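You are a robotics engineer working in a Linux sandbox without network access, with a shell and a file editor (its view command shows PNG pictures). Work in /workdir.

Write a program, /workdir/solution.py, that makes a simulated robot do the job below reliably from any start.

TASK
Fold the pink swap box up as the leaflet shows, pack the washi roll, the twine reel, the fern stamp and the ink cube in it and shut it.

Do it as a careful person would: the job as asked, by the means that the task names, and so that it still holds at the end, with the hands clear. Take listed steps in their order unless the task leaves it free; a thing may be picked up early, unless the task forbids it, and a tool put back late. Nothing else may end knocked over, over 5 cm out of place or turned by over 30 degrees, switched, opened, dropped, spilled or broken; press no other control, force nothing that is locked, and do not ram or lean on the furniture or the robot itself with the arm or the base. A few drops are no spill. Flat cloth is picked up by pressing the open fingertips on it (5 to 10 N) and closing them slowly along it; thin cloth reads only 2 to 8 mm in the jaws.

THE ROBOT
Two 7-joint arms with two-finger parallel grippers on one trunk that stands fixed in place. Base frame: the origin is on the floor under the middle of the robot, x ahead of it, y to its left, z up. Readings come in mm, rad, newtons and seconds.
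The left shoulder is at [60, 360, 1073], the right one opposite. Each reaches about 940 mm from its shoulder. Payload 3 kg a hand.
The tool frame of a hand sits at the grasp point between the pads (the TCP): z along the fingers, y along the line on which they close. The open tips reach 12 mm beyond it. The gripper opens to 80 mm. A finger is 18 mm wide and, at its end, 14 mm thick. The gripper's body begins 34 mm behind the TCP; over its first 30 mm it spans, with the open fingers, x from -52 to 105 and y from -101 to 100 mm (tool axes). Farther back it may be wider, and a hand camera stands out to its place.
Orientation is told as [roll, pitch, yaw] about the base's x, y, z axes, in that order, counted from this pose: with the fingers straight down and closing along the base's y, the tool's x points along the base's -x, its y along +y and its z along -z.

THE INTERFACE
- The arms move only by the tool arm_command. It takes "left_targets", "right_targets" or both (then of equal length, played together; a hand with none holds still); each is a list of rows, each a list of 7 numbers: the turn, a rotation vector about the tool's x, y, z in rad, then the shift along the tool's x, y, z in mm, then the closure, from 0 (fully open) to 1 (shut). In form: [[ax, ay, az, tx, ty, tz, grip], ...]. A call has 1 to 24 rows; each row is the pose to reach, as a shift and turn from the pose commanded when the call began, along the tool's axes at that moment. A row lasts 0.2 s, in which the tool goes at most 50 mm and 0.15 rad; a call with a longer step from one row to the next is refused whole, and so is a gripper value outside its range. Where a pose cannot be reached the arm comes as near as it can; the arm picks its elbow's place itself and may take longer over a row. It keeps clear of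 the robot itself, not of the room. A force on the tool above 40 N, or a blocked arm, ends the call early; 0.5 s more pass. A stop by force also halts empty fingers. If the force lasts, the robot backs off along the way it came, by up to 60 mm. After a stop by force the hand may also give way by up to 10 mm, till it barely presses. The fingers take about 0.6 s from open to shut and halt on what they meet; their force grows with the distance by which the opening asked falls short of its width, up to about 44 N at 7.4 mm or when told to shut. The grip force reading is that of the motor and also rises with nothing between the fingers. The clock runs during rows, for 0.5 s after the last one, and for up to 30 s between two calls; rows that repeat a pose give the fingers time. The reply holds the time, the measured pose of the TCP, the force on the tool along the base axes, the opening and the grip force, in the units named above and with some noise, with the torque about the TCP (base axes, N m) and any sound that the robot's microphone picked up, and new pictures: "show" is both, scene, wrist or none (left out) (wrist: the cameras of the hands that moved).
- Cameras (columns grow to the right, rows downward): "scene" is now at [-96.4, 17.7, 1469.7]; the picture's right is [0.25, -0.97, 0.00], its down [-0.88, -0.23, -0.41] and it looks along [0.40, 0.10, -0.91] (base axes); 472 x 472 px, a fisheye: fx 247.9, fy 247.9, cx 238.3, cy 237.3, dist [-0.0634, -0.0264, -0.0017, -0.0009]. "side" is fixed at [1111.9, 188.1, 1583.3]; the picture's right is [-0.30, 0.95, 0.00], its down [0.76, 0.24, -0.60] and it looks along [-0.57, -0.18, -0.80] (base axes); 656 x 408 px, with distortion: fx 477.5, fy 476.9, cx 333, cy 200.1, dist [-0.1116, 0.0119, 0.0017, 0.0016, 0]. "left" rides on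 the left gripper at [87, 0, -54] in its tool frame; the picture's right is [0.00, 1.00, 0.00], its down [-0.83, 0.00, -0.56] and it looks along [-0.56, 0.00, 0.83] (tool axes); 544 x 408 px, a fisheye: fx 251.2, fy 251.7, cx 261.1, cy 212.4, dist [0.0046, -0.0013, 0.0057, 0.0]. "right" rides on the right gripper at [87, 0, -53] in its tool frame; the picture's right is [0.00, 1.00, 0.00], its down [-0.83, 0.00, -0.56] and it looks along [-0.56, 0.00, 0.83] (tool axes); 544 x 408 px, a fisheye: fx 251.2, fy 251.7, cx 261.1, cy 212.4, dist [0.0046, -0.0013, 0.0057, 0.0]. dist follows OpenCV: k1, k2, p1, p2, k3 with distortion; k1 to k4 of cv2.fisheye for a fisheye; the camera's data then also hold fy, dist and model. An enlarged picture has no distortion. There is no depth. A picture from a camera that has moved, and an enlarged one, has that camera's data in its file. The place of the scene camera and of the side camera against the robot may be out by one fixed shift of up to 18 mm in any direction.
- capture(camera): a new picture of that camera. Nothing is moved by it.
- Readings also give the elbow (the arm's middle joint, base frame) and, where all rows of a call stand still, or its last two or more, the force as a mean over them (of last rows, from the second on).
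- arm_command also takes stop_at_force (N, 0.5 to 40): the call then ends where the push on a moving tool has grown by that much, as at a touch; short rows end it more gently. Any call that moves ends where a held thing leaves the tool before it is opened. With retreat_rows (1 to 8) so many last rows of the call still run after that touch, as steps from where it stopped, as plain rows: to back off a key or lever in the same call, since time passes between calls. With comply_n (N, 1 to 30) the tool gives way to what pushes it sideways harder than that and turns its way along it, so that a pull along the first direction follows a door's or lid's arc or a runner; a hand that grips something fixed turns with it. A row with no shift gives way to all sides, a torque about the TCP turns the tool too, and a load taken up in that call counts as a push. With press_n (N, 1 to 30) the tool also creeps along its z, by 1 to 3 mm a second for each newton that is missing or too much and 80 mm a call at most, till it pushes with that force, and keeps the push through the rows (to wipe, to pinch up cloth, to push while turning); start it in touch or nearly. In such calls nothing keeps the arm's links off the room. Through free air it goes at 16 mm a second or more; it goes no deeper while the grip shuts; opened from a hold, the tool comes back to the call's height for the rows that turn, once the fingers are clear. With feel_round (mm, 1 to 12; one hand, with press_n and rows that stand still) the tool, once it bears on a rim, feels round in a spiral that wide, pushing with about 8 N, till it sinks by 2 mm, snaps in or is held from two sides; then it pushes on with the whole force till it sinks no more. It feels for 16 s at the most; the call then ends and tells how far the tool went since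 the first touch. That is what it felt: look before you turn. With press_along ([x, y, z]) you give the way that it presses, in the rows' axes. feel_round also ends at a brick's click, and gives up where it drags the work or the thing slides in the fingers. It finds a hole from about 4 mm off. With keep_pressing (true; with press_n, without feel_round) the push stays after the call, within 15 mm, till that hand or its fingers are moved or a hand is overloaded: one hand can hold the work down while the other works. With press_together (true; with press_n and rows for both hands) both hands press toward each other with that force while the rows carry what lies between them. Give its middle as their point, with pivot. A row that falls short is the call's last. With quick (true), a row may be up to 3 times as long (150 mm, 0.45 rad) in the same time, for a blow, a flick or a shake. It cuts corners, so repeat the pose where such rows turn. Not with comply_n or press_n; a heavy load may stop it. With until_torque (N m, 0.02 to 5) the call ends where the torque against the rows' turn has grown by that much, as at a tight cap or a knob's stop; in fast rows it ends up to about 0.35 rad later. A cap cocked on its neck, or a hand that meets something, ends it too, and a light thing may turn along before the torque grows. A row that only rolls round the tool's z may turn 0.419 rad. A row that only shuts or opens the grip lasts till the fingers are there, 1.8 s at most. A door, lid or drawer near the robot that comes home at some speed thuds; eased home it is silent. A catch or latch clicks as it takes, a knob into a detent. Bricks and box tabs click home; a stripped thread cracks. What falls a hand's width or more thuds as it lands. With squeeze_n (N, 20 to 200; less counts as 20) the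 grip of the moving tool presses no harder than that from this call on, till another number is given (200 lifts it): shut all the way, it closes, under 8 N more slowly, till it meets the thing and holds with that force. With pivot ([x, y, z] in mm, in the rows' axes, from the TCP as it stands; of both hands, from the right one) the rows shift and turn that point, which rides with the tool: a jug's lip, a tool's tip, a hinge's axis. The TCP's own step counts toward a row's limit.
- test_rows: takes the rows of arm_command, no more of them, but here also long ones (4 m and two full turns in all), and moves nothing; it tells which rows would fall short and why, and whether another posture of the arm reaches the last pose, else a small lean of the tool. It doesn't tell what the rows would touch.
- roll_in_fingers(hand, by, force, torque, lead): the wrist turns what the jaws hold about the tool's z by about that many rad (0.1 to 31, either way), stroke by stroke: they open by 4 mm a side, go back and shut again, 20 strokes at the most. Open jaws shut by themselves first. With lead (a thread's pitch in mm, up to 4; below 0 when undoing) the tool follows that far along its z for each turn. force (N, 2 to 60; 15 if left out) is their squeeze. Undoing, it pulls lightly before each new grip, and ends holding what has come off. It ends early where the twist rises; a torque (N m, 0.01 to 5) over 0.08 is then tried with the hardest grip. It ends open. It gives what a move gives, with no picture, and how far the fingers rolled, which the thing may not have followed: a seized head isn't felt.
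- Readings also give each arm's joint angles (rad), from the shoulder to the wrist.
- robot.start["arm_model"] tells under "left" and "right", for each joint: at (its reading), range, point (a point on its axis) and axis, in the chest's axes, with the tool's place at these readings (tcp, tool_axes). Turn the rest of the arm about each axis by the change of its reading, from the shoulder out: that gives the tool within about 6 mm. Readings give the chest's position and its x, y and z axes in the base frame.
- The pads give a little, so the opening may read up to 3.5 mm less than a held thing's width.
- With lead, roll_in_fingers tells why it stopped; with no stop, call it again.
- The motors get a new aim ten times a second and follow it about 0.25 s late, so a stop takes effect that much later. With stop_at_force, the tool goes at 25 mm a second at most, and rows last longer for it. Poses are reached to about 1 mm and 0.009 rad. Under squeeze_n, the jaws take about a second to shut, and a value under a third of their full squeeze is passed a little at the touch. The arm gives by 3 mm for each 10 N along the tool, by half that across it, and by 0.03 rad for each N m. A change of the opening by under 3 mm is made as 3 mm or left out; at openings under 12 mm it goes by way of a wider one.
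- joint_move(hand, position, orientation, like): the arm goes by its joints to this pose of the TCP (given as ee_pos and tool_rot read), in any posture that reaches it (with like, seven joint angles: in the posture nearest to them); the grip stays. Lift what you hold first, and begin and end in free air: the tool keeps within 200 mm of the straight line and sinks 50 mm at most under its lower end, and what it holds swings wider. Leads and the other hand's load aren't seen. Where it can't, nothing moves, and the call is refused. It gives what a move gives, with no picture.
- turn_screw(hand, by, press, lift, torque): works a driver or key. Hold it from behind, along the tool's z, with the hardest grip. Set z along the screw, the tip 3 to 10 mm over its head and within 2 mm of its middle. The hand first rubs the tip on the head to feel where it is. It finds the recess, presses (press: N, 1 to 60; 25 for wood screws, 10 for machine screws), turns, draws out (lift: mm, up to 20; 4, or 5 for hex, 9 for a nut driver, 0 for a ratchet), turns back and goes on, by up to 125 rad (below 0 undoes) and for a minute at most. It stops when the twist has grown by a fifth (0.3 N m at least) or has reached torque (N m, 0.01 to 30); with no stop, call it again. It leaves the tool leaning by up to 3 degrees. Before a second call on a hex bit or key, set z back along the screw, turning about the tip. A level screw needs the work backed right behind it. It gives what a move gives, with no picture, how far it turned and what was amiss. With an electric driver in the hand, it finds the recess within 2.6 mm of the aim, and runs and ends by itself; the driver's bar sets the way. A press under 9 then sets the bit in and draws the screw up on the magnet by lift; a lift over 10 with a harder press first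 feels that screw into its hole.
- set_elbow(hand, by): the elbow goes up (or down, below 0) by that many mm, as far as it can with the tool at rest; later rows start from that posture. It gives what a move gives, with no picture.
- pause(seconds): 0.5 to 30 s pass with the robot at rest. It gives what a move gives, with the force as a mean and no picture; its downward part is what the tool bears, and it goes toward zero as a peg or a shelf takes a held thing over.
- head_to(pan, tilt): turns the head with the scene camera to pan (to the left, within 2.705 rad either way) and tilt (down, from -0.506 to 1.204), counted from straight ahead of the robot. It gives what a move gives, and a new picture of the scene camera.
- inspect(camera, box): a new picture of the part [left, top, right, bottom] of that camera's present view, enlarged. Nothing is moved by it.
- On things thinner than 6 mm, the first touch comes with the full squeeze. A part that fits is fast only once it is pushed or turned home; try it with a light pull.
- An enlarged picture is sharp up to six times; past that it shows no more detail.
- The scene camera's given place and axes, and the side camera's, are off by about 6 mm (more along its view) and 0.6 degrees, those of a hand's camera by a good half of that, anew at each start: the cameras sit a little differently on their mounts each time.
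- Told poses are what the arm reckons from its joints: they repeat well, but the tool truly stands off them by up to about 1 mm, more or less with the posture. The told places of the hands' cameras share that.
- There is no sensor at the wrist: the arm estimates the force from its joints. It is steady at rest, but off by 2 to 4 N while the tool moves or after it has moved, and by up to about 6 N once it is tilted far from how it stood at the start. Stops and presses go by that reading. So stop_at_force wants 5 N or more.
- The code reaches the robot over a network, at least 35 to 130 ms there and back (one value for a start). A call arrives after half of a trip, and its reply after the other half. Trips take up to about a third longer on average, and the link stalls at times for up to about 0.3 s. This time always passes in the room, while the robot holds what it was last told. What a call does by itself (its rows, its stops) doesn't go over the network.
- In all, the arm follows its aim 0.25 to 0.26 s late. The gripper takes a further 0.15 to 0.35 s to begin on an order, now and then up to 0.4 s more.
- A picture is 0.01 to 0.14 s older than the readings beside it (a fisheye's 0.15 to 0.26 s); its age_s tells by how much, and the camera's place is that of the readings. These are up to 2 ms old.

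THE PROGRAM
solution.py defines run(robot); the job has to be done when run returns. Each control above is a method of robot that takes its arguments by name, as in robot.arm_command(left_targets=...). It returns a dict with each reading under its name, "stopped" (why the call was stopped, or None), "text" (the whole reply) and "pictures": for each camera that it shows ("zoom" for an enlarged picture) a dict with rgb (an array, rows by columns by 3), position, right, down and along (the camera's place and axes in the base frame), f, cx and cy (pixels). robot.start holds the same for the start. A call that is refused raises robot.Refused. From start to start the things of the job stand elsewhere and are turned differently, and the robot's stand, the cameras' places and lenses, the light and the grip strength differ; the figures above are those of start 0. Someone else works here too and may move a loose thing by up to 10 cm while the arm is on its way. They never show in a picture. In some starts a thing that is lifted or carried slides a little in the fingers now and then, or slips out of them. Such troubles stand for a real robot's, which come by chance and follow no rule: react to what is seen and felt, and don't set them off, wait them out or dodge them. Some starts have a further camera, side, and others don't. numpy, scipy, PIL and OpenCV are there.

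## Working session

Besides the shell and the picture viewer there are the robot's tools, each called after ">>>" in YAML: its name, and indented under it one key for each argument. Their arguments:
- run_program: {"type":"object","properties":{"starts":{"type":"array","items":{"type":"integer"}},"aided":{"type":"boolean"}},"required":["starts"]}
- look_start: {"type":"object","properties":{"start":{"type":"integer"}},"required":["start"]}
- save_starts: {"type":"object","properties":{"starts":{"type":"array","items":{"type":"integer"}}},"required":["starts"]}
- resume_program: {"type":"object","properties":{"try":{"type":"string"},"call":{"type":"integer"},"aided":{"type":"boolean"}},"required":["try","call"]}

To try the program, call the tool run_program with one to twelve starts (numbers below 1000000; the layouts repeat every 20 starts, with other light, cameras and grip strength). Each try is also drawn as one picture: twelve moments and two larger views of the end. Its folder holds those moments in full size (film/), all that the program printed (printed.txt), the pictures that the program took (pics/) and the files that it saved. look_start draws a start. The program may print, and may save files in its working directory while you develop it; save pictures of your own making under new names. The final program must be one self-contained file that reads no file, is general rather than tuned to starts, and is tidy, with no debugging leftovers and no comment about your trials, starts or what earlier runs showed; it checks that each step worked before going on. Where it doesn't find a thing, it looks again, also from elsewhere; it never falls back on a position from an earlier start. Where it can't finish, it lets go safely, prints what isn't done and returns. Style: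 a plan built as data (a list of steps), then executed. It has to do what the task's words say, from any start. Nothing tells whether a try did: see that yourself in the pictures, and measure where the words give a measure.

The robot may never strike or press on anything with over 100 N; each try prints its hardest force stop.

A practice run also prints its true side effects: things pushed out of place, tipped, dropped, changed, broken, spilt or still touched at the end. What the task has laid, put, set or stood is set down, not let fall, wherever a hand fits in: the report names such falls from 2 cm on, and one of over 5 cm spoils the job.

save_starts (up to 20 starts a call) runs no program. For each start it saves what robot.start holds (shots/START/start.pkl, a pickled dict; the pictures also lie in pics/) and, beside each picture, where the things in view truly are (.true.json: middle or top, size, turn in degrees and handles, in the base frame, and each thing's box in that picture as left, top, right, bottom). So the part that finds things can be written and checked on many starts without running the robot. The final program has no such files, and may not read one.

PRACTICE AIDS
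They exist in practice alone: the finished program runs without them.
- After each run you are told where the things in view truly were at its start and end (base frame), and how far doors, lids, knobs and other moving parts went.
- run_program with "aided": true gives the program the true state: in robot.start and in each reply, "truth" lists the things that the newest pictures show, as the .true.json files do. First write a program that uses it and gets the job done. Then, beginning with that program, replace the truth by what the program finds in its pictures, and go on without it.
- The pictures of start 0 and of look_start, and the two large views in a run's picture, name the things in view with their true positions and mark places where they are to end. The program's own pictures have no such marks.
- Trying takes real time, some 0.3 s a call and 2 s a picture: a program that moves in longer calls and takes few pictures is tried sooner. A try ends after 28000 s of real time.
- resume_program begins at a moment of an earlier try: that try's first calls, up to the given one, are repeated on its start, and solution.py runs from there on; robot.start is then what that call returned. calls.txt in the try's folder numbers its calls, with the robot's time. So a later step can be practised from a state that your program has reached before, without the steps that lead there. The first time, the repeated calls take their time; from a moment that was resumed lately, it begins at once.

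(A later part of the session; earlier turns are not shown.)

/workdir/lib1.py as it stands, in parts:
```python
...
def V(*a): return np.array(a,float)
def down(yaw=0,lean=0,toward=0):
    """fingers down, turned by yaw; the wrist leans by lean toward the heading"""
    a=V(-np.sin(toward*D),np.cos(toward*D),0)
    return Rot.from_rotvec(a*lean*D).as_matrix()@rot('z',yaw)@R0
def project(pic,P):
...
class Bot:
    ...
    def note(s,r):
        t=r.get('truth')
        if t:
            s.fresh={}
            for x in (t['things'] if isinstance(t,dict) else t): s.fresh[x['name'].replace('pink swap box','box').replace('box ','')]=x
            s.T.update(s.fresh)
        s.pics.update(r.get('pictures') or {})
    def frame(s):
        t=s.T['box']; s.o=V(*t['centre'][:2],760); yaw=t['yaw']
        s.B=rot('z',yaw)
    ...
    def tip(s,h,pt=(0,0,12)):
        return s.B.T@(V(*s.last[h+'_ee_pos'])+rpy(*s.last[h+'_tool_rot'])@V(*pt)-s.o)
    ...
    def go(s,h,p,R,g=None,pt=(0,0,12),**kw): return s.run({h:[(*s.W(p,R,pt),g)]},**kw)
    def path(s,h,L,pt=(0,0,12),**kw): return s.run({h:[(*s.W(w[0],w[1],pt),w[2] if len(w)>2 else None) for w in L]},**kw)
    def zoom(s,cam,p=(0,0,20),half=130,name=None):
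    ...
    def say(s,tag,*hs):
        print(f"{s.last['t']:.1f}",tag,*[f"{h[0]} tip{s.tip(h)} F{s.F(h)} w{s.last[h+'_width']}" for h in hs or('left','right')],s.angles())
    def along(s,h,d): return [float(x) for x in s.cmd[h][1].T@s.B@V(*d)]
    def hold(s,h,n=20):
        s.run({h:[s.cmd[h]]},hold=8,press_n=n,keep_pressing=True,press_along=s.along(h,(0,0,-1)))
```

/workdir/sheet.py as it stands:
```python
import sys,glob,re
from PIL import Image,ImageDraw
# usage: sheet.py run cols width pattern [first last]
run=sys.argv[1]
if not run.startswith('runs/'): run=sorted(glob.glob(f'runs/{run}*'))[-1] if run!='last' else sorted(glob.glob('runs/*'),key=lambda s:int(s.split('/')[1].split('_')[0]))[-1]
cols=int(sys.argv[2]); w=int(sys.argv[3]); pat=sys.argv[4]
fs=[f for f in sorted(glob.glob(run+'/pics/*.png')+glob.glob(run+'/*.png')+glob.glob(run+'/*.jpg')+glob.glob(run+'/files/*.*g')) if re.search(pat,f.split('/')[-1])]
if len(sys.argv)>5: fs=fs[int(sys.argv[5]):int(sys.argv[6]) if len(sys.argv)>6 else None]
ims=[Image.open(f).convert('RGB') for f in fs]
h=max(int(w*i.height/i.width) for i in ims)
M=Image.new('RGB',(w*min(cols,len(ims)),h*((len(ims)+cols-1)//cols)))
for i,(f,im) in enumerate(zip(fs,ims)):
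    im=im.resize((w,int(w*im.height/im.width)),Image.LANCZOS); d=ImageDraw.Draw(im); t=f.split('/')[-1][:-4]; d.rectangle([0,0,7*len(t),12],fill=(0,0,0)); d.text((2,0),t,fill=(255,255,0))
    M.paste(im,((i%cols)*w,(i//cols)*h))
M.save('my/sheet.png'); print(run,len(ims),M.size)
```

>>> run_program:
  starts: [0]
  aided: true

```text
start 0: the program ran to its end; ended at 25 s after 18 calls; force stops 2, the hardest at 44 N; side effects: none; picture: runs/007_start0/film.png
truly, at the start (base frame, mm): pink swap box middle [646.0, 144.0, 761.0], turned -1.0 degrees; washi roll middle [679.0, -223.0, 774.0], turned -100.0 degrees; pink swap box inside top [646.0, 146.0, 763.0], turned -1.0 degrees; twine reel middle [665.0, -301.0, 779.0], turned -100.0 degrees; fern stamp middle [601.0, -209.0, 775.0], turned -96.0 degrees; ink cube middle [587.0, -287.0, 774.0], turned -105.0 degrees; pink swap box back wall middle [647.0, 245.0, 761.0], turned to -0.0 degrees (shut 90.0, open 0.0); box leaflet middle [855.0, 217.0, 883.0], turned -89.0 degrees; pink swap box right side middle [742.0, 143.0, 761.0], turned to 0.0 degrees (shut 90.0, open 0.0); pink swap box left side middle [551.0, 145.0, 761.0], turned to 0.0 degrees (shut 90.0, open 0.0); pink swap box right back ear middle [743.0, 243.0, 761.0], turned to 0.0 degrees (shut 90.0, open 0.0); pink swap box left back ear middle [552.0, 245.0, 761.0], turned to 0.0 degrees (shut 90.0, open 0.0); pink swap box front wall middle [645.0, 43.0, 761.0], turned to -0.0 degrees (shut 90.0, open 0.0); pink swap box lid middle [648.0, 340.0, 761.0], turned to 0.0 degrees (shut 90.0, open 0.0); pink swap box wall top middle [645.0, 19.0, 761.0], turned to 0.0 degrees (shut 90.0, open 0.0); pink swap box right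 lid wing middle [734.0, 342.0, 761.0], turned to 0.0 degrees (shut 90.0, open 0.0)
truly, at the end (base frame, mm): pink swap box middle [652.0, 144.0, 762.0], turned 0.0 degrees; washi roll middle [679.0, -223.0, 774.0], turned -100.0 degrees; pink swap box inside top [652.0, 146.0, 763.0], turned 0.0 degrees; twine reel middle [665.0, -301.0, 779.0], turned -100.0 degrees; fern stamp middle [601.0, -209.0, 775.0], turned -96.0 degrees; ink cube middle [587.0, -287.0, 774.0], turned -105.0 degrees; pink swap box left side middle [557.0, 144.0, 762.0], turned to 0.3 degrees (shut 90.0, open 0.0); pink swap box left back ear middle [557.0, 244.0, 762.0], turned to 0.0 degrees (shut 90.0, open 0.0); pink swap box left front ear middle [557.0, 41.0, 762.0], turned to 0.0 degrees (shut 90.0, open 0.0); pink swap box back wall middle [653.0, 245.0, 762.0], turned to 0.0 degrees (shut 90.0, open 0.0); pink swap box front wall middle [652.0, 43.0, 762.0], turned to 0.0 degrees (shut 90.0, open 0.0); pink swap box wall top middle [652.0, 18.0, 762.0], turned to -0.0 degrees (shut 90.0, open 0.0); pink swap box inner wall middle [652.0, -6.0, 762.0], turned to -0.0 degrees (shut 90.0, open 0.0); pink swap box right side middle [748.0, 144.0, 762.0], turned to 0.0 degrees (shut 90.0, open 0.0); pink swap box left lid wing middle [567.0, 343.0, 762.0], turned to 0.0 degrees (shut 90.0, open 0.0); pink swap box lid middle [653.0, 340.0, 762.0], turned to -0.0 degrees (shut 90.0, open 0.0)
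truly, parts that move: pink swap box back wall turns from 90 (shut) to 0 (open) degrees: -0 at the start, -0 to 0.1 on the way, 0 at the end; pink swap box right side turns from 90 (shut) to 0 (open) degrees: 0 at the start, 0 to 0 on the way, 0 at the end; pink swap box left side turns from 90 (shut) to 0 (open) degrees: 0 at the start, 0 to 0.3 on the way, 0.3 at the end; pink swap box right back ear turns from 90 (shut) to 0 (open) degrees: 0 at the start, 0 to 0 on the way, 0 at the end; pink swap box left back ear turns from 90 (shut) to 0 (open) degrees: 0 at the start, 0 to 0 on the way, 0 at the end; pink swap box front wall turns from 90 (shut) to 0 (open) degrees: -0 at the start, -0 to -0 on the way, 0 at the end; pink swap box lid turns from 90 (shut) to 0 (open) degrees: 0 at the start, 0 to 0 on the way, -0 at the end; pink swap box wall top turns from 90 (shut) to 0 (open) degrees: 0 at the start, 0 to 0 on the way, -0 at the end
   STOP stopped in row 9 (left hand): the force on the tool changed by as much as was asked; the c
6.9 touch l tip[-84.1   0.6   2. ] F[-0.3  0.5 -0.4] w73.1  | box [646.0, 144.0, 762.0] -1.0 tilt 0
8.9 press l tip[-84.2   0.6   1.8] F[-4.1  2.4 11.1] w73.1  | box [646.0, 144.0, 761.0] -1.0 tilt 0
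10.1 w66 lean2 [-48.2   0.8   2.9] l tip[-83.7   0.1   1.9] F[-2.4  1.4 11.8] w66.6  | box [646.0, 144.0, 761.0] -1.0 tilt 0
11.4 w62 lean2 [-51.2   0.8   2.9] l tip[-83.   -0.2   1.7] F[-3.6  0.3 11.9] w61.6  | box [651.0, 144.0, 761.0] 0.0 tilt 0
12.8 w62 lean4 [-53.2   0.8   2.9] l tip[-82.8  -0.3   3.1] F[-0.1  0.6 15.9] w61.6  | box [651.0, 144.0, 762.0] 0.0 tilt 0
   OFF left 4.1
14.2 w59 lean6 [-53.2   0.8   2.9] l tip[-84.3  -0.2   3.8] F[-4.8  3.1 20.4] w59.0  | box [651.0, 144.0, 762.0] 0.0 tilt 0
   OFF left 6.5
15.5 w59 lean8 [-54.7   0.8   2.9] l tip[-84.3  -0.2   5.2] F[-7.2  4.9 25.4] w59.0  | box [651.0, 144.0, 762.0] 0.0 tilt 0
   OFF left 9.8
17.1 w56 lean11 [-54.7   0.8   2.9] l tip[-85.8  -0.4   7. ] F[-10.2   4.9  33.5] w56.9  | box [651.0, 144.0, 762.0] 0.0 tilt 0
   >> ['stops so far: 1, the hardest at 44 N']
   STOP stopped in row 3 (left hand): the force on the tool passed its limit at 44 N (the readings
18.1 w53 lean15 [-56.2   0.8   2.9] l tip[-85.8  -0.9   7.2] F[0.  3.7 7.6] w56.2  | box [651.0, 144.0, 762.0] 0.0 tilt 0
   >> ['stops so far: 1, the hardest at 44 N']
   OFF left 11.0
21.1 w49 lean20 [-59.6  -1.2  11.4] l tip[-88.   -0.   13.4] F[-11.1   7.4  25.2] w50.0  | box [652.0, 144.0, 762.0] 0.0 tilt 0
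   >> ['stops so far: 2, the hardest at 44 N']
   STOP stopped in row 5 (left hand): the force on the tool passed its limit at 41 N (the readings
22.6 w45 lean25 [-61.6  -1.2  11.4] l tip[-89.6  -1.3  15.6] F[ 0.  -1.8  1.1] w46.8  | box [652.0, 144.0, 762.0] 0.0 tilt 0
   >> ['stops so far: 2, the hardest at 44 N']
   OFF left 4.0
25.0 w41 lean30 [-68.8  -1.5  24.2] l tip[-89.9  -0.4  17.6] F[-6.9  1.  12.9] w41.0  | box [652.0, 144.0, 762.0] 0.0 tilt 0
25.0 pic l tip[-89.9  -0.4  17.6] F[-6.9  1.  12.9] w41.0 r tip[-179.5 -438.6  268.6] F[-1.1 -0.9 -2. ] w79.9  | box [652.0, 144.0, 762.0] 0.0 tilt 0
```

```bash
cd /workdir; cat lib1.py > solution.py; cat >> solution.py <<'EOF'
def run(robot):
    b=Bot(robot); b.frame()
    b.go('left',(-80,0,150),down(-90),g=0.1)
    w=72; lean=-2
    R=down(-90,lean,0)
    pt=(0,w/2,12)
    b.go('left',(-48,0,8),R,pt=pt)
    b.zoom('side')
    b.go('left',(-48,0,-2),R,pt=pt,step=1,stop_at_force=6); b.say('touch','left')
    b.run({'left':[b.cmd['left']]},hold=6,press_n=12); b.say('press','left')
    for w,lean in ((66,-1),(62,-1),(62,1),(59,3),(59,5),(56,8),(53,11),(49,15),(45,20),(41,25)):
        p=b.B.T@(b.cmd['left'][0]+b.cmd['left'][1]@V(0,80*(1-b.grip['left'])/2+(10 if lean>2 else 0),12)-b.o)
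        dw=80*(1-b.grip['left'])-w
        b.go('left',p+V(-dw,0,0),down(-90,lean,0),g=1-w/80,pt=(0,w/2+(10 if lean>2 else 0),12),astep=0.02,hold=2); b.say(f'w{w} lean{lean} {p}','left')
        if b.last['stopped']: break
    b.zoom('side'); b.say('pic')
    b.zoom('left',(-90,0,10),60)
EOF
```

```text
(no output)
```

>>> run_program:
  starts: [0]
  aided: true

```text
start 0: the program ran to its end; ended at 24 s after 18 calls; force stops 0; side effects: swap box is still touched; picture: runs/008_start0/film.png
truly, at the start (base frame, mm): pink swap box middle [646.0, 144.0, 761.0], turned -1.0 degrees; washi roll middle [679.0, -223.0, 774.0], turned -100.0 degrees; pink swap box inside top [646.0, 146.0, 763.0], turned -1.0 degrees; twine reel middle [665.0, -301.0, 779.0], turned -100.0 degrees; fern stamp middle [601.0, -209.0, 775.0], turned -96.0 degrees; ink cube middle [587.0, -287.0, 774.0], turned -105.0 degrees; pink swap box back wall middle [647.0, 245.0, 761.0], turned to -0.0 degrees (shut 90.0, open 0.0); box leaflet middle [855.0, 217.0, 883.0], turned -89.0 degrees; pink swap box right side middle [742.0, 143.0, 761.0], turned to 0.0 degrees (shut 90.0, open 0.0); pink swap box left side middle [551.0, 145.0, 761.0], turned to 0.0 degrees (shut 90.0, open 0.0); pink swap box right back ear middle [743.0, 243.0, 761.0], turned to 0.0 degrees (shut 90.0, open 0.0); pink swap box left back ear middle [552.0, 245.0, 761.0], turned to 0.0 degrees (shut 90.0, open 0.0); pink swap box front wall middle [645.0, 43.0, 761.0], turned to -0.0 degrees (shut 90.0, open 0.0); pink swap box lid middle [648.0, 340.0, 761.0], turned to 0.0 degrees (shut 90.0, open 0.0); pink swap box wall top middle [645.0, 19.0, 761.0], turned to 0.0 degrees (shut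 90.0, open 0.0); pink swap box right lid wing middle [734.0, 342.0, 761.0], turned to 0.0 degrees (shut 90.0, open 0.0)
truly, at the end (base frame, mm): pink swap box middle [627.0, 143.0, 761.0], turned -1.0 degrees; washi roll middle [679.0, -223.0, 774.0], turned -100.0 degrees; pink swap box inside top [627.0, 145.0, 763.0], turned -1.0 degrees; twine reel middle [665.0, -301.0, 779.0], turned -100.0 degrees; fern stamp middle [601.0, -209.0, 775.0], turned -96.0 degrees; ink cube middle [587.0, -287.0, 774.0], turned -105.0 degrees; pink swap box left side middle [532.0, 145.0, 762.0], turned to 0.3 degrees (shut 90.0, open 0.0); pink swap box left back ear middle [534.0, 245.0, 762.0], turned to 0.1 degrees (shut 90.0, open 0.0); pink swap box left front ear middle [530.0, 42.0, 762.0], turned to 0.0 degrees (shut 90.0, open 0.0); pink swap box back wall middle [629.0, 244.0, 761.0], turned to 0.0 degrees (shut 90.0, open 0.0); pink swap box front wall middle [625.0, 42.0, 762.0], turned to 0.0 degrees (shut 90.0, open 0.0); pink swap box wall top middle [625.0, 18.0, 762.0], turned to -0.0 degrees (shut 90.0, open 0.0); pink swap box right side middle [723.0, 141.0, 762.0], turned to 0.0 degrees (shut 90.0, open 0.0); pink swap box inner wall middle [624.0, -7.0, 762.0], turned to -0.0 degrees (shut 90.0, open 0.0); pink swap box right back ear middle [725.0, 241.0, 762.0], turned to 0.0 degrees (shut 90.0, open 0.0); pink swap box right front ear middle [721.0, 38.0, 762.0], turned to 0.0 degrees (shut 90.0, open 0.0)
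truly, parts that move: pink swap box back wall turns from 90 (shut) to 0 (open) degrees: -0 at the start, -0 to -0 on the way, 0 at the end; pink swap box right side turns from 90 (shut) to 0 (open) degrees: 0 at the start, 0 to 0 on the way, 0 at the end; pink swap box left side turns from 90 (shut) to 0 (open) degrees: 0 at the start, 0 to 0.3 on the way, 0.3 at the end; pink swap box right back ear turns from 90 (shut) to 0 (open) degrees: 0 at the start, 0 to 0 on the way, 0 at the end; pink swap box left back ear turns from 90 (shut) to 0 (open) degrees: 0 at the start, 0 to 0.1 on the way, 0.1 at the end; pink swap box front wall turns from 90 (shut) to 0 (open) degrees: -0 at the start, -0 to -0 on the way, 0 at the end; pink swap box lid turns from 90 (shut) to 0 (open) degrees: 0 at the start, 0 to 0 on the way, 0 at the end; pink swap box wall top turns from 90 (shut) to 0 (open) degrees: 0 at the start, 0 to 0 on the way, -0 at the end
   STOP stopped in row 9 (left hand): the force on the tool changed by as much as was asked; the c
7.0 touch l tip[-83.7   0.4   2. ] F[-0.1  0.9 -1.1] w73.1  | box [647.0, 144.0, 761.0] -1.0 tilt 0
8.9 press l tip[-83.8   0.4   1.8] F[-4.5  3.7 12.6] w73.1  | box [647.0, 144.0, 761.0] -1.0 tilt 0
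10.1 w66 lean-1 [-47.9   0.5   3. ] l tip[-84.1   0.3   2.1] F[3.1 0.9 9.2] w66.6  | box [645.0, 144.0, 761.0] -1.0 tilt 0
11.2 w62 lean-1 [-53.9   0.5   3. ] l tip[-85.9   0.    1.8] F[ 3.7 -0.3  8.8] w61.9  | box [646.0, 144.0, 761.0] -1.0 tilt 0
12.6 w62 lean1 [-57.9   0.5   3. ] l tip[-86.2  -0.1   3. ] F[3.  1.3 8.9] w61.9  | box [646.0, 144.0, 761.0] -1.0 tilt 0
14.0 w59 lean3 [-47.9   0.5   2.8] l tip[-88.2  -0.7   4.2] F[3.  0.7 6.8] w59.0  | box [643.0, 143.0, 761.0] -1.0 tilt 0
15.3 w59 lean5 [-50.9   0.5   2.8] l tip[-88.   -0.9   5.5] F[0.6 0.8 7.4] w58.7  | box [642.0, 143.0, 761.0] -1.0 tilt 0
16.9 w56 lean8 [-50.9   0.5   2.8] l tip[-88.7  -0.7   7.5] F[ 3.6 -1.5  8.5] w56.2  | box [640.0, 143.0, 761.0] -1.0 tilt 0
18.5 w53 lean11 [-53.9   0.5   2.8] l tip[-89.6  -0.6   9.2] F[2.7 1.7 8.2] w53.3  | box [638.0, 143.0, 761.0] -1.0 tilt 0
20.2 w49 lean15 [-56.9   0.5   2.8] l tip[-90.8  -0.3  11.3] F[3.6 0.2 8.9] w50.4  | box [635.0, 143.0, 761.0] -1.0 tilt 0
22.2 w45 lean20 [-60.9   0.5   2.8] l tip[-92.   -0.7  13.7] F[2.4 1.7 9.1] w44.3  | box [630.0, 143.0, 761.0] -1.0 tilt 0
24.1 w41 lean25 [-64.9   0.5   2.8] l tip[-92.9  -0.6  16.1] F[ 4.5 -0.5 10.7] w41.4  | box [627.0, 143.0, 761.0] -1.0 tilt 0
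24.1 pic l tip[-92.9  -0.6  16.1] F[ 4.5 -0.5 10.7] w41.4 r tip[-179.4 -438.4  268.4] F[ 0.5 -0.4  0.5] w79.9  | box [627.0, 143.0, 761.0] -1.0 tilt 0
```

```bash
cd /workdir; cat > viz.py <<'EOF'
from lib1 import *
def load(path):
    d=json.load(open(path+'.json')); d['rgb']=np.array(Image.open(path+'.png').convert('RGB')); return d
def plane(pic,o,ax,ay,xr,yr,s):
    Y,X=np.meshgrid(np.arange(yr[0],yr[1],1/s),np.arange(xr[0],xr[1],1/s),indexing='ij')
    P=(V(*o)+X[...,None]*V(*ax)+Y[...,None]*V(*ay)).reshape(-1,3)
    uv=project(pic,P).reshape(*X.shape,2).astype(np.float32)
    return cv2.remap(pic['rgb'],uv[...,0],uv[...,1],cv2.INTER_CUBIC)
def grid(im,xr,yr,s,d):
    im=im.copy(); ov=im.copy()
    for x in range(int(np.ceil(xr[0]/d))*d,int(xr[1]),d):
        u=int((x-xr[0])*s); cv2.line(ov,(u,0),(u,im.shape[0]),(0,0,255),1); cv2.putText(im,str(x),(u-10,12),0,0.35,(0,0,255),1)
    for y in range(int(np.ceil(yr[0]/d))*d,int(yr[1]),d):
        v=int((y-yr[0])*s); cv2.line(ov,(0,v),(im.shape[1],v),(0,0,255),1); cv2.putText(im,str(y),(2,v-2),0,0.35,(0,0,255),1)
    return cv2.addWeighted(im,0.75,ov,0.25,0)
EOF
python3 -c "
from viz import *
o=(480.2,130,999.8); r='runs/004_start0/pics/'
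xr=(-130,130); yr=(-200,30); s=3
a=grid(plane(load(r+'024_zoom'),o,(-1,0,0),(0,0,-1),xr,yr,s),xr,yr,s,20)
b=grid(plane(load(r+'018_zoom'),o,(1,0,0),(0,0,-1),xr,yr,s),xr,yr,s,20)
xr=(-32.5,32.5); yr=(-40,20); s=12
c=grid(plane(load(r+'025_zoom'),(480.2,130-12,999.8),(-1,0,0),(0,0,-1),xr,yr,s),xr,yr,s,5)
d=grid(plane(load(r+'019_zoom'),(480.2,130-8,999.8),(1,0,0),(0,0,-1),xr,yr,s),xr,yr,s,5)
Image.fromarray(np.vstack([np.hstack([a,b]),np.hstack([c,d])])).save('my/hand.png')
"
```

```text
(no output)
```

View /workdir/my/hand.png

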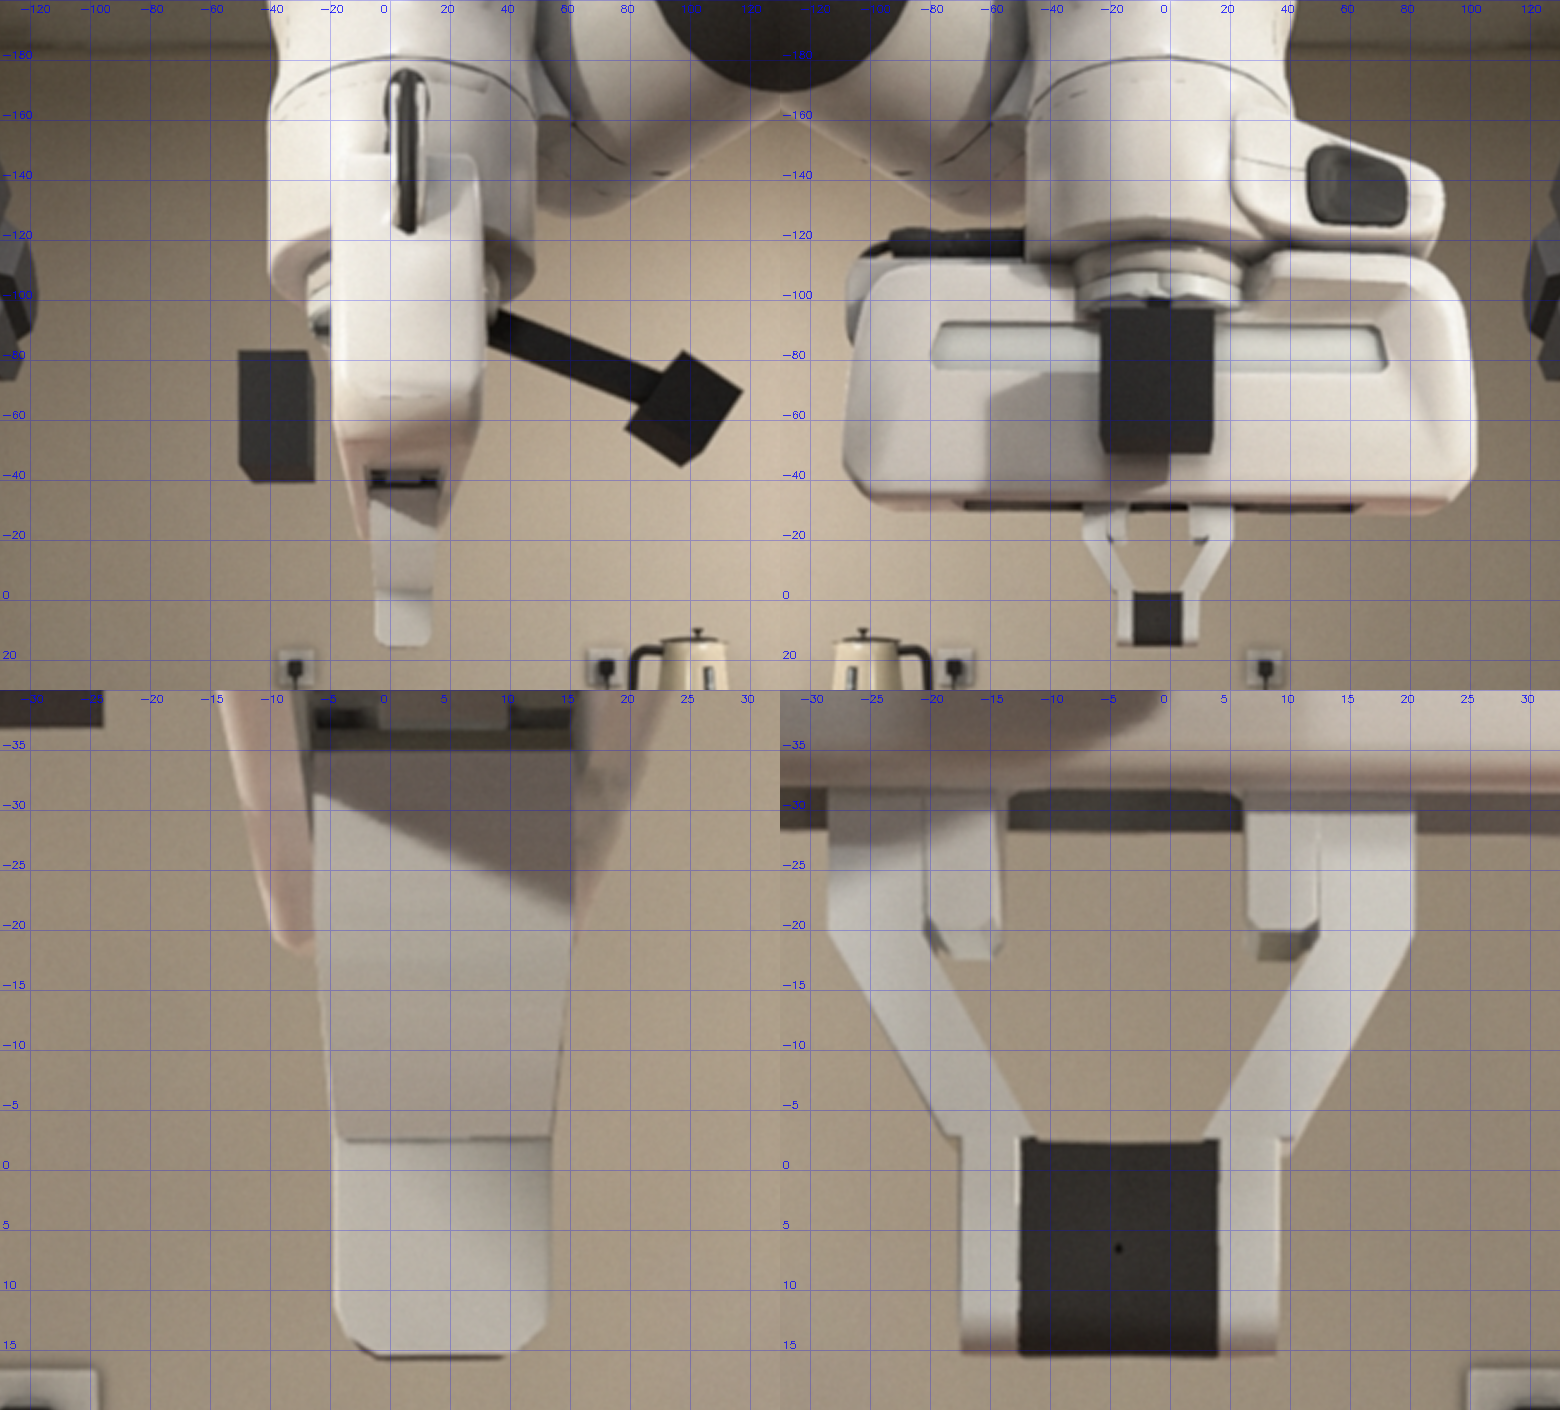

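```bash
cd /workdir; cat lib1.py > solution.py; cat >> solution.py <<'EOF'
def run(robot):
    b=Bot(robot); b.frame()
    b.go('left',(-200,120,250),down(0),g=1)
    H=down(0,15,-90)
    b.go('right',(30,-20,150),H,g=1)
    b.go('right',(30,-20,10),H)
    b.go('right',(30,-20,-2),H,step=2,stop_at_force=6); b.say('touch')
    b.hold('right',10); b.say('press')
    b.zoom('side',half=220)
    p=b.tip('right')
    b.go('right',p+V(-80,0,0),H,step=10,press_n=10,press_along=b.along('right',(0,0,-1))); b.say('drag')
    b.hold('right',20); b.frame(); b.say('press')
    Wk=down(180,55,180)
    b.go('left',(-170,40,200),down(-90))
    b.go('left',(-170,40,200),down(-179))
    b.go('left',(-150,40,60),Wk)
    b.go('left',(-140,40,-14),Wk); b.say('under')
    b.zoom('side')
    pt=(7,0,12)
    def at(a,r=34): 
        a=a*D; return (-74-r*np.cos(a)-1.5*np.sin(a),40,1.3+r*np.sin(a)-1.5*np.cos(a))
    b.go('left',at(-8),Wk,pt=pt,step=10); b.say('in')
    cur=-8
    for a in (10,20,40,60,90,120):
        b.path('left',[(at(t),Wk) for t in np.arange(cur,a+1,4)[1:]]+[(at(a),Wk)],pt=pt,hold=3); b.say(f'to {a}','left')
        cur=max(-5,a-50)
        b.path('left',[(at(t),Wk) for t in np.arange(a,cur,-8)[1:]]+[(at(cur),Wk)],pt=pt,hold=3); b.say(f'   back {cur}','left')
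    b.note(robot.pause(seconds=20)); b.last=b.last; b.say('wait','left')
    b.zoom('side'); b.say('pic')
EOF
```

```text
(no output)
```

>>> run_program:
  starts: [0]
  aided: true

```text
start 0: the program ran to its end; ended at 84 s after 28 calls; force stops 0; side effects: swap box is still touched; swap box left side is still touched; picture: runs/009_start0/film.png
truly, at the start (base frame, mm): pink swap box middle [646.0, 144.0, 761.0], turned -1.0 degrees; washi roll middle [679.0, -223.0, 774.0], turned -100.0 degrees; pink swap box inside top [646.0, 146.0, 763.0], turned -1.0 degrees; twine reel middle [665.0, -301.0, 779.0], turned -100.0 degrees; fern stamp middle [601.0, -209.0, 775.0], turned -96.0 degrees; ink cube middle [587.0, -287.0, 774.0], turned -105.0 degrees; pink swap box back wall middle [647.0, 245.0, 761.0], turned to -0.0 degrees (shut 90.0, open 0.0); box leaflet middle [855.0, 217.0, 883.0], turned -89.0 degrees; pink swap box right side middle [742.0, 143.0, 761.0], turned to 0.0 degrees (shut 90.0, open 0.0); pink swap box left side middle [551.0, 145.0, 761.0], turned to 0.0 degrees (shut 90.0, open 0.0); pink swap box right back ear middle [743.0, 243.0, 761.0], turned to 0.0 degrees (shut 90.0, open 0.0); pink swap box left back ear middle [552.0, 245.0, 761.0], turned to 0.0 degrees (shut 90.0, open 0.0); pink swap box front wall middle [645.0, 43.0, 761.0], turned to -0.0 degrees (shut 90.0, open 0.0); pink swap box lid middle [648.0, 340.0, 761.0], turned to 0.0 degrees (shut 90.0, open 0.0); pink swap box wall top middle [645.0, 19.0, 761.0], turned to 0.0 degrees (shut 90.0, open 0.0); pink swap box right lid wing middle [734.0, 342.0, 761.0], turned to 0.0 degrees (shut 90.0, open 0.0)
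truly, at the end (base frame, mm): pink swap box middle [577.0, 149.0, 761.0], turned -6.0 degrees; washi roll middle [679.0, -223.0, 774.0], turned -100.0 degrees; pink swap box inside top [577.0, 151.0, 763.0], turned -6.0 degrees; twine reel middle [665.0, -301.0, 779.0], turned -100.0 degrees; fern stamp middle [601.0, -209.0, 775.0], turned -96.0 degrees; ink cube middle [587.0, -287.0, 774.0], turned -105.0 degrees; pink swap box left side middle [496.0, 158.0, 782.0], turned to 69.4 degrees (shut 90.0, open 0.0); pink swap box left back ear middle [506.0, 257.0, 782.0], turned to 0.0 degrees (shut 90.0, open 0.0); pink swap box right side middle [672.0, 139.0, 762.0], turned to 0.6 degrees (shut 90.0, open 0.0); pink swap box front wall middle [566.0, 49.0, 762.0], turned to 0.0 degrees (shut 90.0, open 0.0); pink swap box right front ear middle [661.0, 37.0, 762.0], turned to 0.0 degrees (shut 90.0, open 0.0); pink swap box wall top middle [564.0, 24.0, 762.0], turned to -0.0 degrees (shut 90.0, open 0.0); pink swap box back wall middle [587.0, 249.0, 761.0], turned to 0.0 degrees (shut 90.0, open 0.0); pink swap box inner wall middle [561.0, 0.0, 762.0], turned to -0.0 degrees (shut 90.0, open 0.0); pink swap box left front ear middle [485.0, 55.0, 782.0], turned to 0.0 degrees (shut 90.0, open 0.0); pink swap box right back ear middle [682.0, 239.0, 762.0], turned to 0.0 degrees (shut 90.0, open 0.0)
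truly, parts that move: pink swap box back wall turns from 90 (shut) to 0 (open) degrees: -0 at the start, -0 to 0.2 on the way, 0 at the end; pink swap box right side turns from 90 (shut) to 0 (open) degrees: 0 at the start, 0 to 0.6 on the way, 0.6 at the end; pink swap box left side turns from 90 (shut) to 0 (open) degrees: 0 at the start, 0 to 116 on the way, 69.4 at the end; pink swap box right back ear turns from 90 (shut) to 0 (open) degrees: 0 at the start, 0 to 0 on the way, 0 at the end; pink swap box left back ear turns from 90 (shut) to 0 (open) degrees: 0 at the start, 0 to 0 on the way, 0 at the end; pink swap box front wall turns from 90 (shut) to 0 (open) degrees: -0 at the start, -0 to -0 on the way, 0 at the end; pink swap box lid turns from 90 (shut) to 0 (open) degrees: 0 at the start, 0 to 0 on the way, 0 at the end; pink swap box wall top turns from 90 (shut) to 0 (open) degrees: 0 at the start, 0 to 0 on the way, -0 at the end
00.3  120.   249.9] F[-0.1 -0.7 -0.7] w0.0 r tip[ 31.1 -19.4   5.4] F[-1.9 -2.6  9.6] w0.0  | box [647.0, 145.0, 761.0] -1.0 tilt 0
12.5 drag l tip[-200.2  120.   249.8] F[-0.4 -0.3 -0.3] w0.0 r tip[-45.8 -20.3   5.4] F[ 4.7 -1.7  9.1] w0.0  | box [576.0, 148.0, 761.0] -5.0 tilt 0
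14.8 press l tip[-138.4  107.8  249.9] F[-0.5 -0.2 -0.5] w0.0 r tip[ 25.5 -20.9   4.3] F[ 2.5 -4.2 19.7] w0.0  | box [576.0, 148.0, 761.0] -5.0 tilt 0
24.6 under l tip[-141.5   38.9  -14. ] F[-2.1  0.3  0.5] w0.0 r tip[ 25.5 -20.7   4.3] F[ 1.8 -4.2 20.5] w0.0  | box [576.0, 148.0, 761.0] -5.0 tilt 0
25.9 in l tip[-113.2   39.4  -11. ] F[-4.5  0.1 -1.3] w0.0 r tip[ 25.6 -20.7   4.3] F[ 2.8 -3.9 19.5] w0.0 Lside=3.2 | box [576.0, 148.0, 761.0] -5.0 tilt 0
28.1 to 10 l tip[-112.9   39.5   -1. ] F[-2.2  1.2 -5.5] w0.0 Lside=15.3 | box [576.0, 148.0, 762.0] -5.0 tilt 0
29.6    back -5 l tip[-112.8   38.8   -8.9] F[-3.   0.2 -1.2] w0.0 Lside=6.3 | box [576.0, 148.0, 761.0] -5.0 tilt 0
32.2 to 20 l tip[-110.9   39.2    4.9] F[-2.4  1.  -5.2] w0.0 Lside=21.6 Rside=0.5 | box [576.0, 148.0, 762.0] -5.0 tilt 0
34.1    back -5 l tip[-112.1   38.9   -8.8] F[-2.   0.   2.4] w0.0 Lside=7.6 Rside=0.5 | box [576.0, 148.0, 761.0] -5.0 tilt 0
37.7 to 40 l tip[-106.7   39.4   14.4] F[-5.2  1.2 -4.9] w0.0 Lside=36.0 Rside=0.6 | box [576.0, 149.0, 762.0] -5.0 tilt 1
40.1    back -5 l tip[-112.5   39.1   -9.1] F[-2.4  0.3  1. ] w0.0 Lside=15.5 Rside=0.6 | box [576.0, 149.0, 761.0] -5.0 tilt 0
44.6 to 60 l tip[-98.4  39.   23.9] F[-6.6  0.5 -3.2] w0.0 Lside=57.6 Rside=0.6 | box [577.0, 149.0, 761.0] -6.0 tilt 0
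47.2    back 10 l tip[-112.7   38.6    0.1] F[-1.7  1.   1.4] w0.0 Lside=27.3 Rside=0.6 | box [577.0, 149.0, 761.0] -6.0 tilt 0
52.6 to 90 l tip[-81.5  38.8  29.7] F[-5.9  1.2  0.6] w0.0 Lside=86.6 Rside=0.6 | box [577.0, 149.0, 761.0] -6.0 tilt 0
55.1    back 40 l tip[-105.3   39.2   15.9] F[-1.3  1.3  0.3] w0.0 Lside=43.7 Rside=0.6 | box [577.0, 149.0, 761.0] -6.0 tilt 0
60.5 to 120 l tip[-64.   39.8  26.5] F[-5.2  0.4  0.9] w0.0 Lside=116.0 Rside=0.6 | box [577.0, 149.0, 761.0] -6.0 tilt 0
63.1    back 70 l tip[-91.8  38.8  27.1] F[-1.5 -0.1  0.7] w0.0 Lside=69.4 Rside=0.6 | box [577.0, 149.0, 761.0] -6.0 tilt 0
63.1 wait l tip[-91.8  38.8  27.1] F[-1.5 -0.1  0.7] w0.0 Lside=69.4 Rside=0.6 | box [577.0, 149.0, 761.0] -6.0 tilt 0
63.1 pic l tip[-91.8  38.8  27.1] F[-1.5 -0.1  0.7] w0.0 r tip[ 26.  -20.1   4.3] F[ 4.1 -2.  19.1] w0.0 Lside=69.4 Rside=0.6 | box [577.0, 149.0, 761.0] -6.0 tilt 0
```

```bash
cd /workdir; tail -4 runs/009_start0/calls.txt; cat lib1.py > solution.py; cat >> solution.py <<'EOF'
def run(robot):
    b=Bot(robot); b.note(robot.capture(camera='side')); b.frame()
    Wk=down(180,40,180)
    pt=(0,0,12)
    def at(a,r=34,off=7): 
        a=a*D; return (-74-r*np.cos(a)-off*np.sin(a),40,1.3+r*np.sin(a)-off*np.cos(a))
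    cur=70
    for a,wait in ((120,0),(120,0),(120,15),(140,0),(160,0),(170,0),(178,0),(178,20)):
        b.path('left',[(at(t),Wk) for t in np.arange(cur,a,8)[1:]]+[(at(a),Wk)],pt=pt,hold=3); b.say(f'to {a}','left')
        if wait: b.last=robot.pause(seconds=wait); b.note(b.last); b.say('   waited','left')
        cur=40
        b.path('left',[(at(t),Wk) for t in np.arange(a,cur,-12)[1:]]+[(at(cur),Wk)],pt=pt,hold=3); b.say(f'   back {cur}','left')
    b.last=robot.pause(seconds=30); b.note(b.last); b.say('   waited','left')
    b.zoom('side'); b.say('pic')
EOF
```

```text
25 60.5 s arm_command
26 63.1 s arm_command
27 83.6 s pause
28 83.7 s inspect
```

>>> resume_program:
  try: "runs/009_start0"
  call: 26
  aided: true

```text
start 0: the program ran to its end; ended at 185 s after 21 calls; force stops 2, the hardest at 42 N; side effects: swap box is still touched; picture: runs/010_start0/film.png
truly, at the start (base frame, mm): pink swap box middle [646.0, 144.0, 761.0], turned -1.0 degrees; washi roll middle [679.0, -223.0, 774.0], turned -100.0 degrees; pink swap box inside top [646.0, 146.0, 763.0], turned -1.0 degrees; twine reel middle [665.0, -301.0, 779.0], turned -100.0 degrees; fern stamp middle [601.0, -209.0, 775.0], turned -96.0 degrees; ink cube middle [587.0, -287.0, 774.0], turned -105.0 degrees; pink swap box back wall middle [647.0, 245.0, 761.0], turned to -0.0 degrees (shut 90.0, open 0.0); box leaflet middle [855.0, 217.0, 883.0], turned -89.0 degrees; pink swap box right side middle [742.0, 143.0, 761.0], turned to 0.0 degrees (shut 90.0, open 0.0); pink swap box left side middle [551.0, 145.0, 761.0], turned to 0.0 degrees (shut 90.0, open 0.0); pink swap box right back ear middle [743.0, 243.0, 761.0], turned to 0.0 degrees (shut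 90.0, open 0.0); pink swap box left back ear middle [552.0, 245.0, 761.0], turned to 0.0 degrees (shut 90.0, open 0.0); pink swap box front wall middle [645.0, 43.0, 761.0], turned to -0.0 degrees (shut 90.0, open 0.0); pink swap box lid middle [648.0, 340.0, 761.0], turned to 0.0 degrees (shut 90.0, open 0.0); pink swap box wall top middle [645.0, 19.0, 761.0], turned to 0.0 degrees (shut 90.0, open 0.0); pink swap box right lid wing middle [734.0, 342.0, 761.0], turned to 0.0 degrees (shut 90.0, open 0.0)
truly, at the end (base frame, mm): pink swap box middle [585.0, 149.0, 761.0], turned -7.0 degrees; washi roll middle [679.0, -223.0, 774.0], turned -100.0 degrees; pink swap box inside top [585.0, 151.0, 763.0], turned -7.0 degrees; twine reel middle [665.0, -301.0, 779.0], turned -100.0 degrees; fern stamp middle [601.0, -209.0, 775.0], turned -96.0 degrees; ink cube middle [587.0, -287.0, 774.0], turned -105.0 degrees; pink swap box left side middle [509.0, 159.0, 783.0], turned to 83.5 degrees (shut 90.0, open 0.0); pink swap box left back ear middle [518.0, 259.0, 782.0], turned to -10.4 degrees (shut 90.0, open 0.0); pink swap box right side middle [680.0, 137.0, 762.0], turned to 0.6 degrees (shut 90.0, open 0.0); pink swap box front wall middle [572.0, 49.0, 762.0], turned to 0.0 degrees (shut 90.0, open 0.0); pink swap box wall top middle [568.0, 25.0, 762.0], turned to -0.0 degrees (shut 90.0, open 0.0); pink swap box right front ear middle [666.0, 35.0, 762.0], turned to 0.0 degrees (shut 90.0, open 0.0); pink swap box inner wall middle [565.0, 0.0, 762.0], turned to -0.0 degrees (shut 90.0, open 0.0); pink swap box back wall middle [598.0, 249.0, 761.0], turned to -0.0 degrees (shut 90.0, open 0.0); pink swap box left front ear middle [491.0, 58.0, 782.0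], turned to -10.4 degrees (shut 90.0, open 0.0); pink swap box right back ear middle [692.0, 236.0, 762.0], turned to 0.0 degrees (shut 90.0, open 0.0)
truly, parts that move: pink swap box back wall turns from 90 (shut) to 0 (open) degrees: -0 at the start, -0 to 0.2 on the way, -0 at the end; pink swap box right side turns from 90 (shut) to 0 (open) degrees: 0 at the start, 0 to 0.6 on the way, 0.6 at the end; pink swap box left side turns from 90 (shut) to 0 (open) degrees: 0 at the start, 0 to 146.4 on the way, 83.5 at the end; pink swap box right back ear turns from 90 (shut) to 0 (open) degrees: 0 at the start, 0 to 0 on the way, 0 at the end; pink swap box left back ear turns from 90 (shut) to 0 (open) degrees: 0 at the start, -26.9 to 0 on the way, -10.4 at the end; pink swap box front wall turns from 90 (shut) to 0 (open) degrees: -0 at the start, -0 to -0 on the way, 0 at the end; pink swap box lid turns from 90 (shut) to 0 (open) degrees: 0 at the start, 0 to 0 on the way, 0 at the end; pink swap box wall top turns from 90 (shut) to 0 (open) degrees: 0 at the start, 0 to 0 on the way, -0 at the end
8.8 Rside=0.6 | box [577.0, 149.0, 761.0] -6.0 tilt 0
99.5 to 140 l tip[-56.   39.9  29.2] F[-13.2   2.2   1.9] w0.0 Lside=129.2 Rside=0.6 | box [577.0, 149.0, 761.0] -6.0 tilt 0
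102.4    back 40 l tip[-104.7   40.2   17.5] F[-1.2  0.6 -0.5] w0.0 Lside=72.4 Rside=0.6 | box [577.0, 149.0, 761.0] -6.0 tilt 0
   OFF left 6.7
106.6 to 160 l tip[-49.9  39.1  23.2] F[-18.    2.1  11.2] w0.0 Lbackear=-13.3 Lfrontear=-13.3 Lside=140.9 Rside=0.6 | box [577.0, 149.0, 761.0] -6.0 tilt 0
109.8    back 40 l tip[-104.7   39.7   17.7] F[-1.7 -0.6  0. ] w0.0 Lbackear=-0.8 Lfrontear=-0.7 Lside=77.8 Rside=0.6 | box [577.0, 149.0, 761.0] -6.0 tilt 0
   OFF left 9.6
114.3 to 170 l tip[-48.3  39.3  21.2] F[-19.8   4.5  20.9] w0.0 Lbackear=-26.9 Lfrontear=-26.9 Lside=146.4 Rside=0.6 | box [578.0, 149.0, 761.0] -6.0 tilt 0
117.7    back 40 l tip[-104.5   39.7   17.8] F[-1.6  0.1  0.2] w0.0 Lbackear=-10.1 Lfrontear=-10.1 Lside=82.1 Rside=0.6 | box [578.0, 149.0, 761.0] -6.0 tilt 0
   >> ['stops so far: 1, the hardest at 42 N']
   STOP stopped in row 19 (left hand): the force on the tool passed its limit at 42 N (the reading
121.9 to 178 l tip[-47.7  38.8  22.9] F[-2.3 -4.9  7. ] w3.2 Lbackear=-14.4 Lfrontear=-14.4 Lside=139.9 Rside=0.6 | box [580.0, 149.0, 761.0] -7.0 tilt 0
   >> ['stops so far: 1, the hardest at 42 N']
125.5    back 40 l tip[-104.6   40.3   15.5] F[0.3 0.1 0.2] w0.0 Lbackear=-10.1 Lfrontear=-10.2 Lside=82.8 Rside=0.6 | box [581.0, 150.0, 761.0] -7.0 tilt 0
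   >> ['stops so far: 2, the hardest at 42 N']
   STOP stopped in row 20 (left hand): the force on the tool passed its limit at 41 N (the reading
130.1 to 178 l tip[-44.9  40.2  21.2] F[-2.7 -0.9  6.5] w0.0 Lbackear=-14.0 Lfrontear=-14.0 Lside=139.8 Rside=0.6 | box [585.0, 149.0, 761.0] -7.0 tilt 0
150.7    waited l tip[-45.3  40.1  21.5] F[-2.4  0.6  3.3] w0.0 Lbackear=-13.5 Lfrontear=-13.6 Lside=139.1 Rside=0.6 | box [585.0, 149.0, 761.0] -7.0 tilt 0
   >> ['stops so far: 2, the hardest at 42 N']
154.3    back 40 l tip[-105.7   39.2   17.9] F[-0.9 -0.2  0.5] w0.0 Lbackear=-10.4 Lfrontear=-10.4 Lside=83.5 Rside=0.6 | box [585.0, 149.0, 761.0] -7.0 tilt 0
184.8    waited l tip[-105.7   39.3   17.9] F[-0.9 -0.4  0.5] w0.0 Lbackear=-10.4 Lfrontear=-10.4 Lside=83.5 Rside=0.6 | box [585.0, 149.0, 761.0] -7.0 tilt 0
184.8 pic l tip[-105.7   39.3   17.9] F[-0.9 -0.4  0.5] w0.0 r tip[ 29.4 -21.4   6.3] F[-0.2 -0.5  2.1] w0.0 Lbackear=-10.4 Lfrontear=-10.4 Lside=83.5 Rside=0.6 | box [585.0, 149.0, 761.0] -7.0 tilt 0
```

```bash
cd /workdir; head -9 runs/010_start0/printed.txt; cat runs/010_start0/calls.txt | head -3; python3 sheet.py last 2 600 'zoom'
```

```text
66.1 to 120 l tip[-64.   40.4  34.7] F[-4.5 -0.8  0.8] w0.0 Lside=116.0 Rside=0.6 | box [577.0, 149.0, 761.0] -6.0 tilt 0
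68.7    back 40 l tip[-104.2   40.5   18.1] F[-0.9  0.1  0.7] w0.0 Lside=63.3 Rside=0.6 | box [577.0, 149.0, 761.0] -6.0 tilt 0
71.9 to 120 l tip[-63.4  40.5  34.5] F[-3.8 -0.3  1.3] w0.0 Lside=116.6 Rside=0.6 | box [577.0, 149.0, 761.0] -6.0 tilt 0
74.4    back 40 l tip[-104.5   40.3   17.6] F[-2.  -0.1 -0.3] w0.0 Lside=65.2 Rside=0.6 | box [577.0, 149.0, 761.0] -6.0 tilt 0
77.6 to 120 l tip[-63.7  40.5  34.2] F[-4.2  0.4  1.2] w0.0 Lside=116.6 Rside=0.6 | box [577.0, 149.0, 761.0] -6.0 tilt 0
93.2    waited l tip[-63.7  40.6  34.2] F[-3.1  0.4  1.9] w0.0 Lside=116.5 Rside=0.6 | box [577.0, 149.0, 761.0] -6.0 tilt 0
95.7    back 40 l tip[-104.5   40.    17.6] F[ 0.2  0.4 -0.6] w0.0 Lside=68.8 Rside=0.6 | box [577.0, 149.0, 761.0] -6.0 tilt 0
99.5 to 140 l tip[-56.   39.9  29.2] F[-13.2   2.2   1.9] w0.0 Lside=129.2 Rside=0.6 | box [577.0, 149.0, 761.0] -6.0 tilt 0
102.4    back 40 l tip[-104.7   40.2   17.5] F[-1.2  0.6 -0.5] w0.0 Lside=72.4 Rside=0.6 | box [577.0, 149.0, 761.0] -6.0 tilt 0
1 1.8 s arm_command
2 4.7 s arm_command
3 6.2 s arm_command
runs/010_start0 1 (600, 376)
```

View /workdir/my/sheet.png

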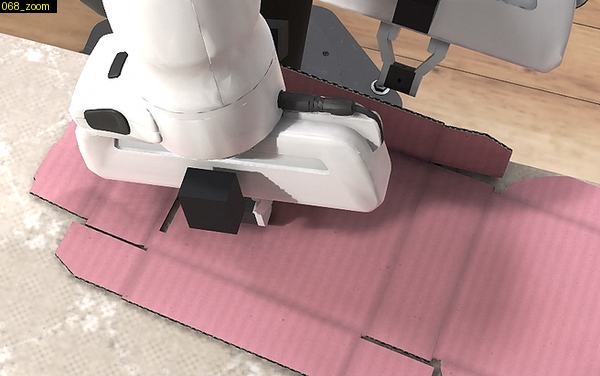

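```bash
cd /workdir; python3 -c "
from viz import *
out=[]
for st in (0,3,4,9):
    p=load(f'shots/{st}/pics/000_left')
    xr=(-450,800); yr=(300,1000); s=0.8
    im=plane(p,(0,0,760),(0,1,0),(1,0,0),xr,yr,s)
    out.append(grid(im,xr,yr,s,50))
Image.fromarray(np.vstack([np.hstack(out[:2]),np.hstack(out[2:])])).save('my/table.png')
"
```

```text
(no output)
```

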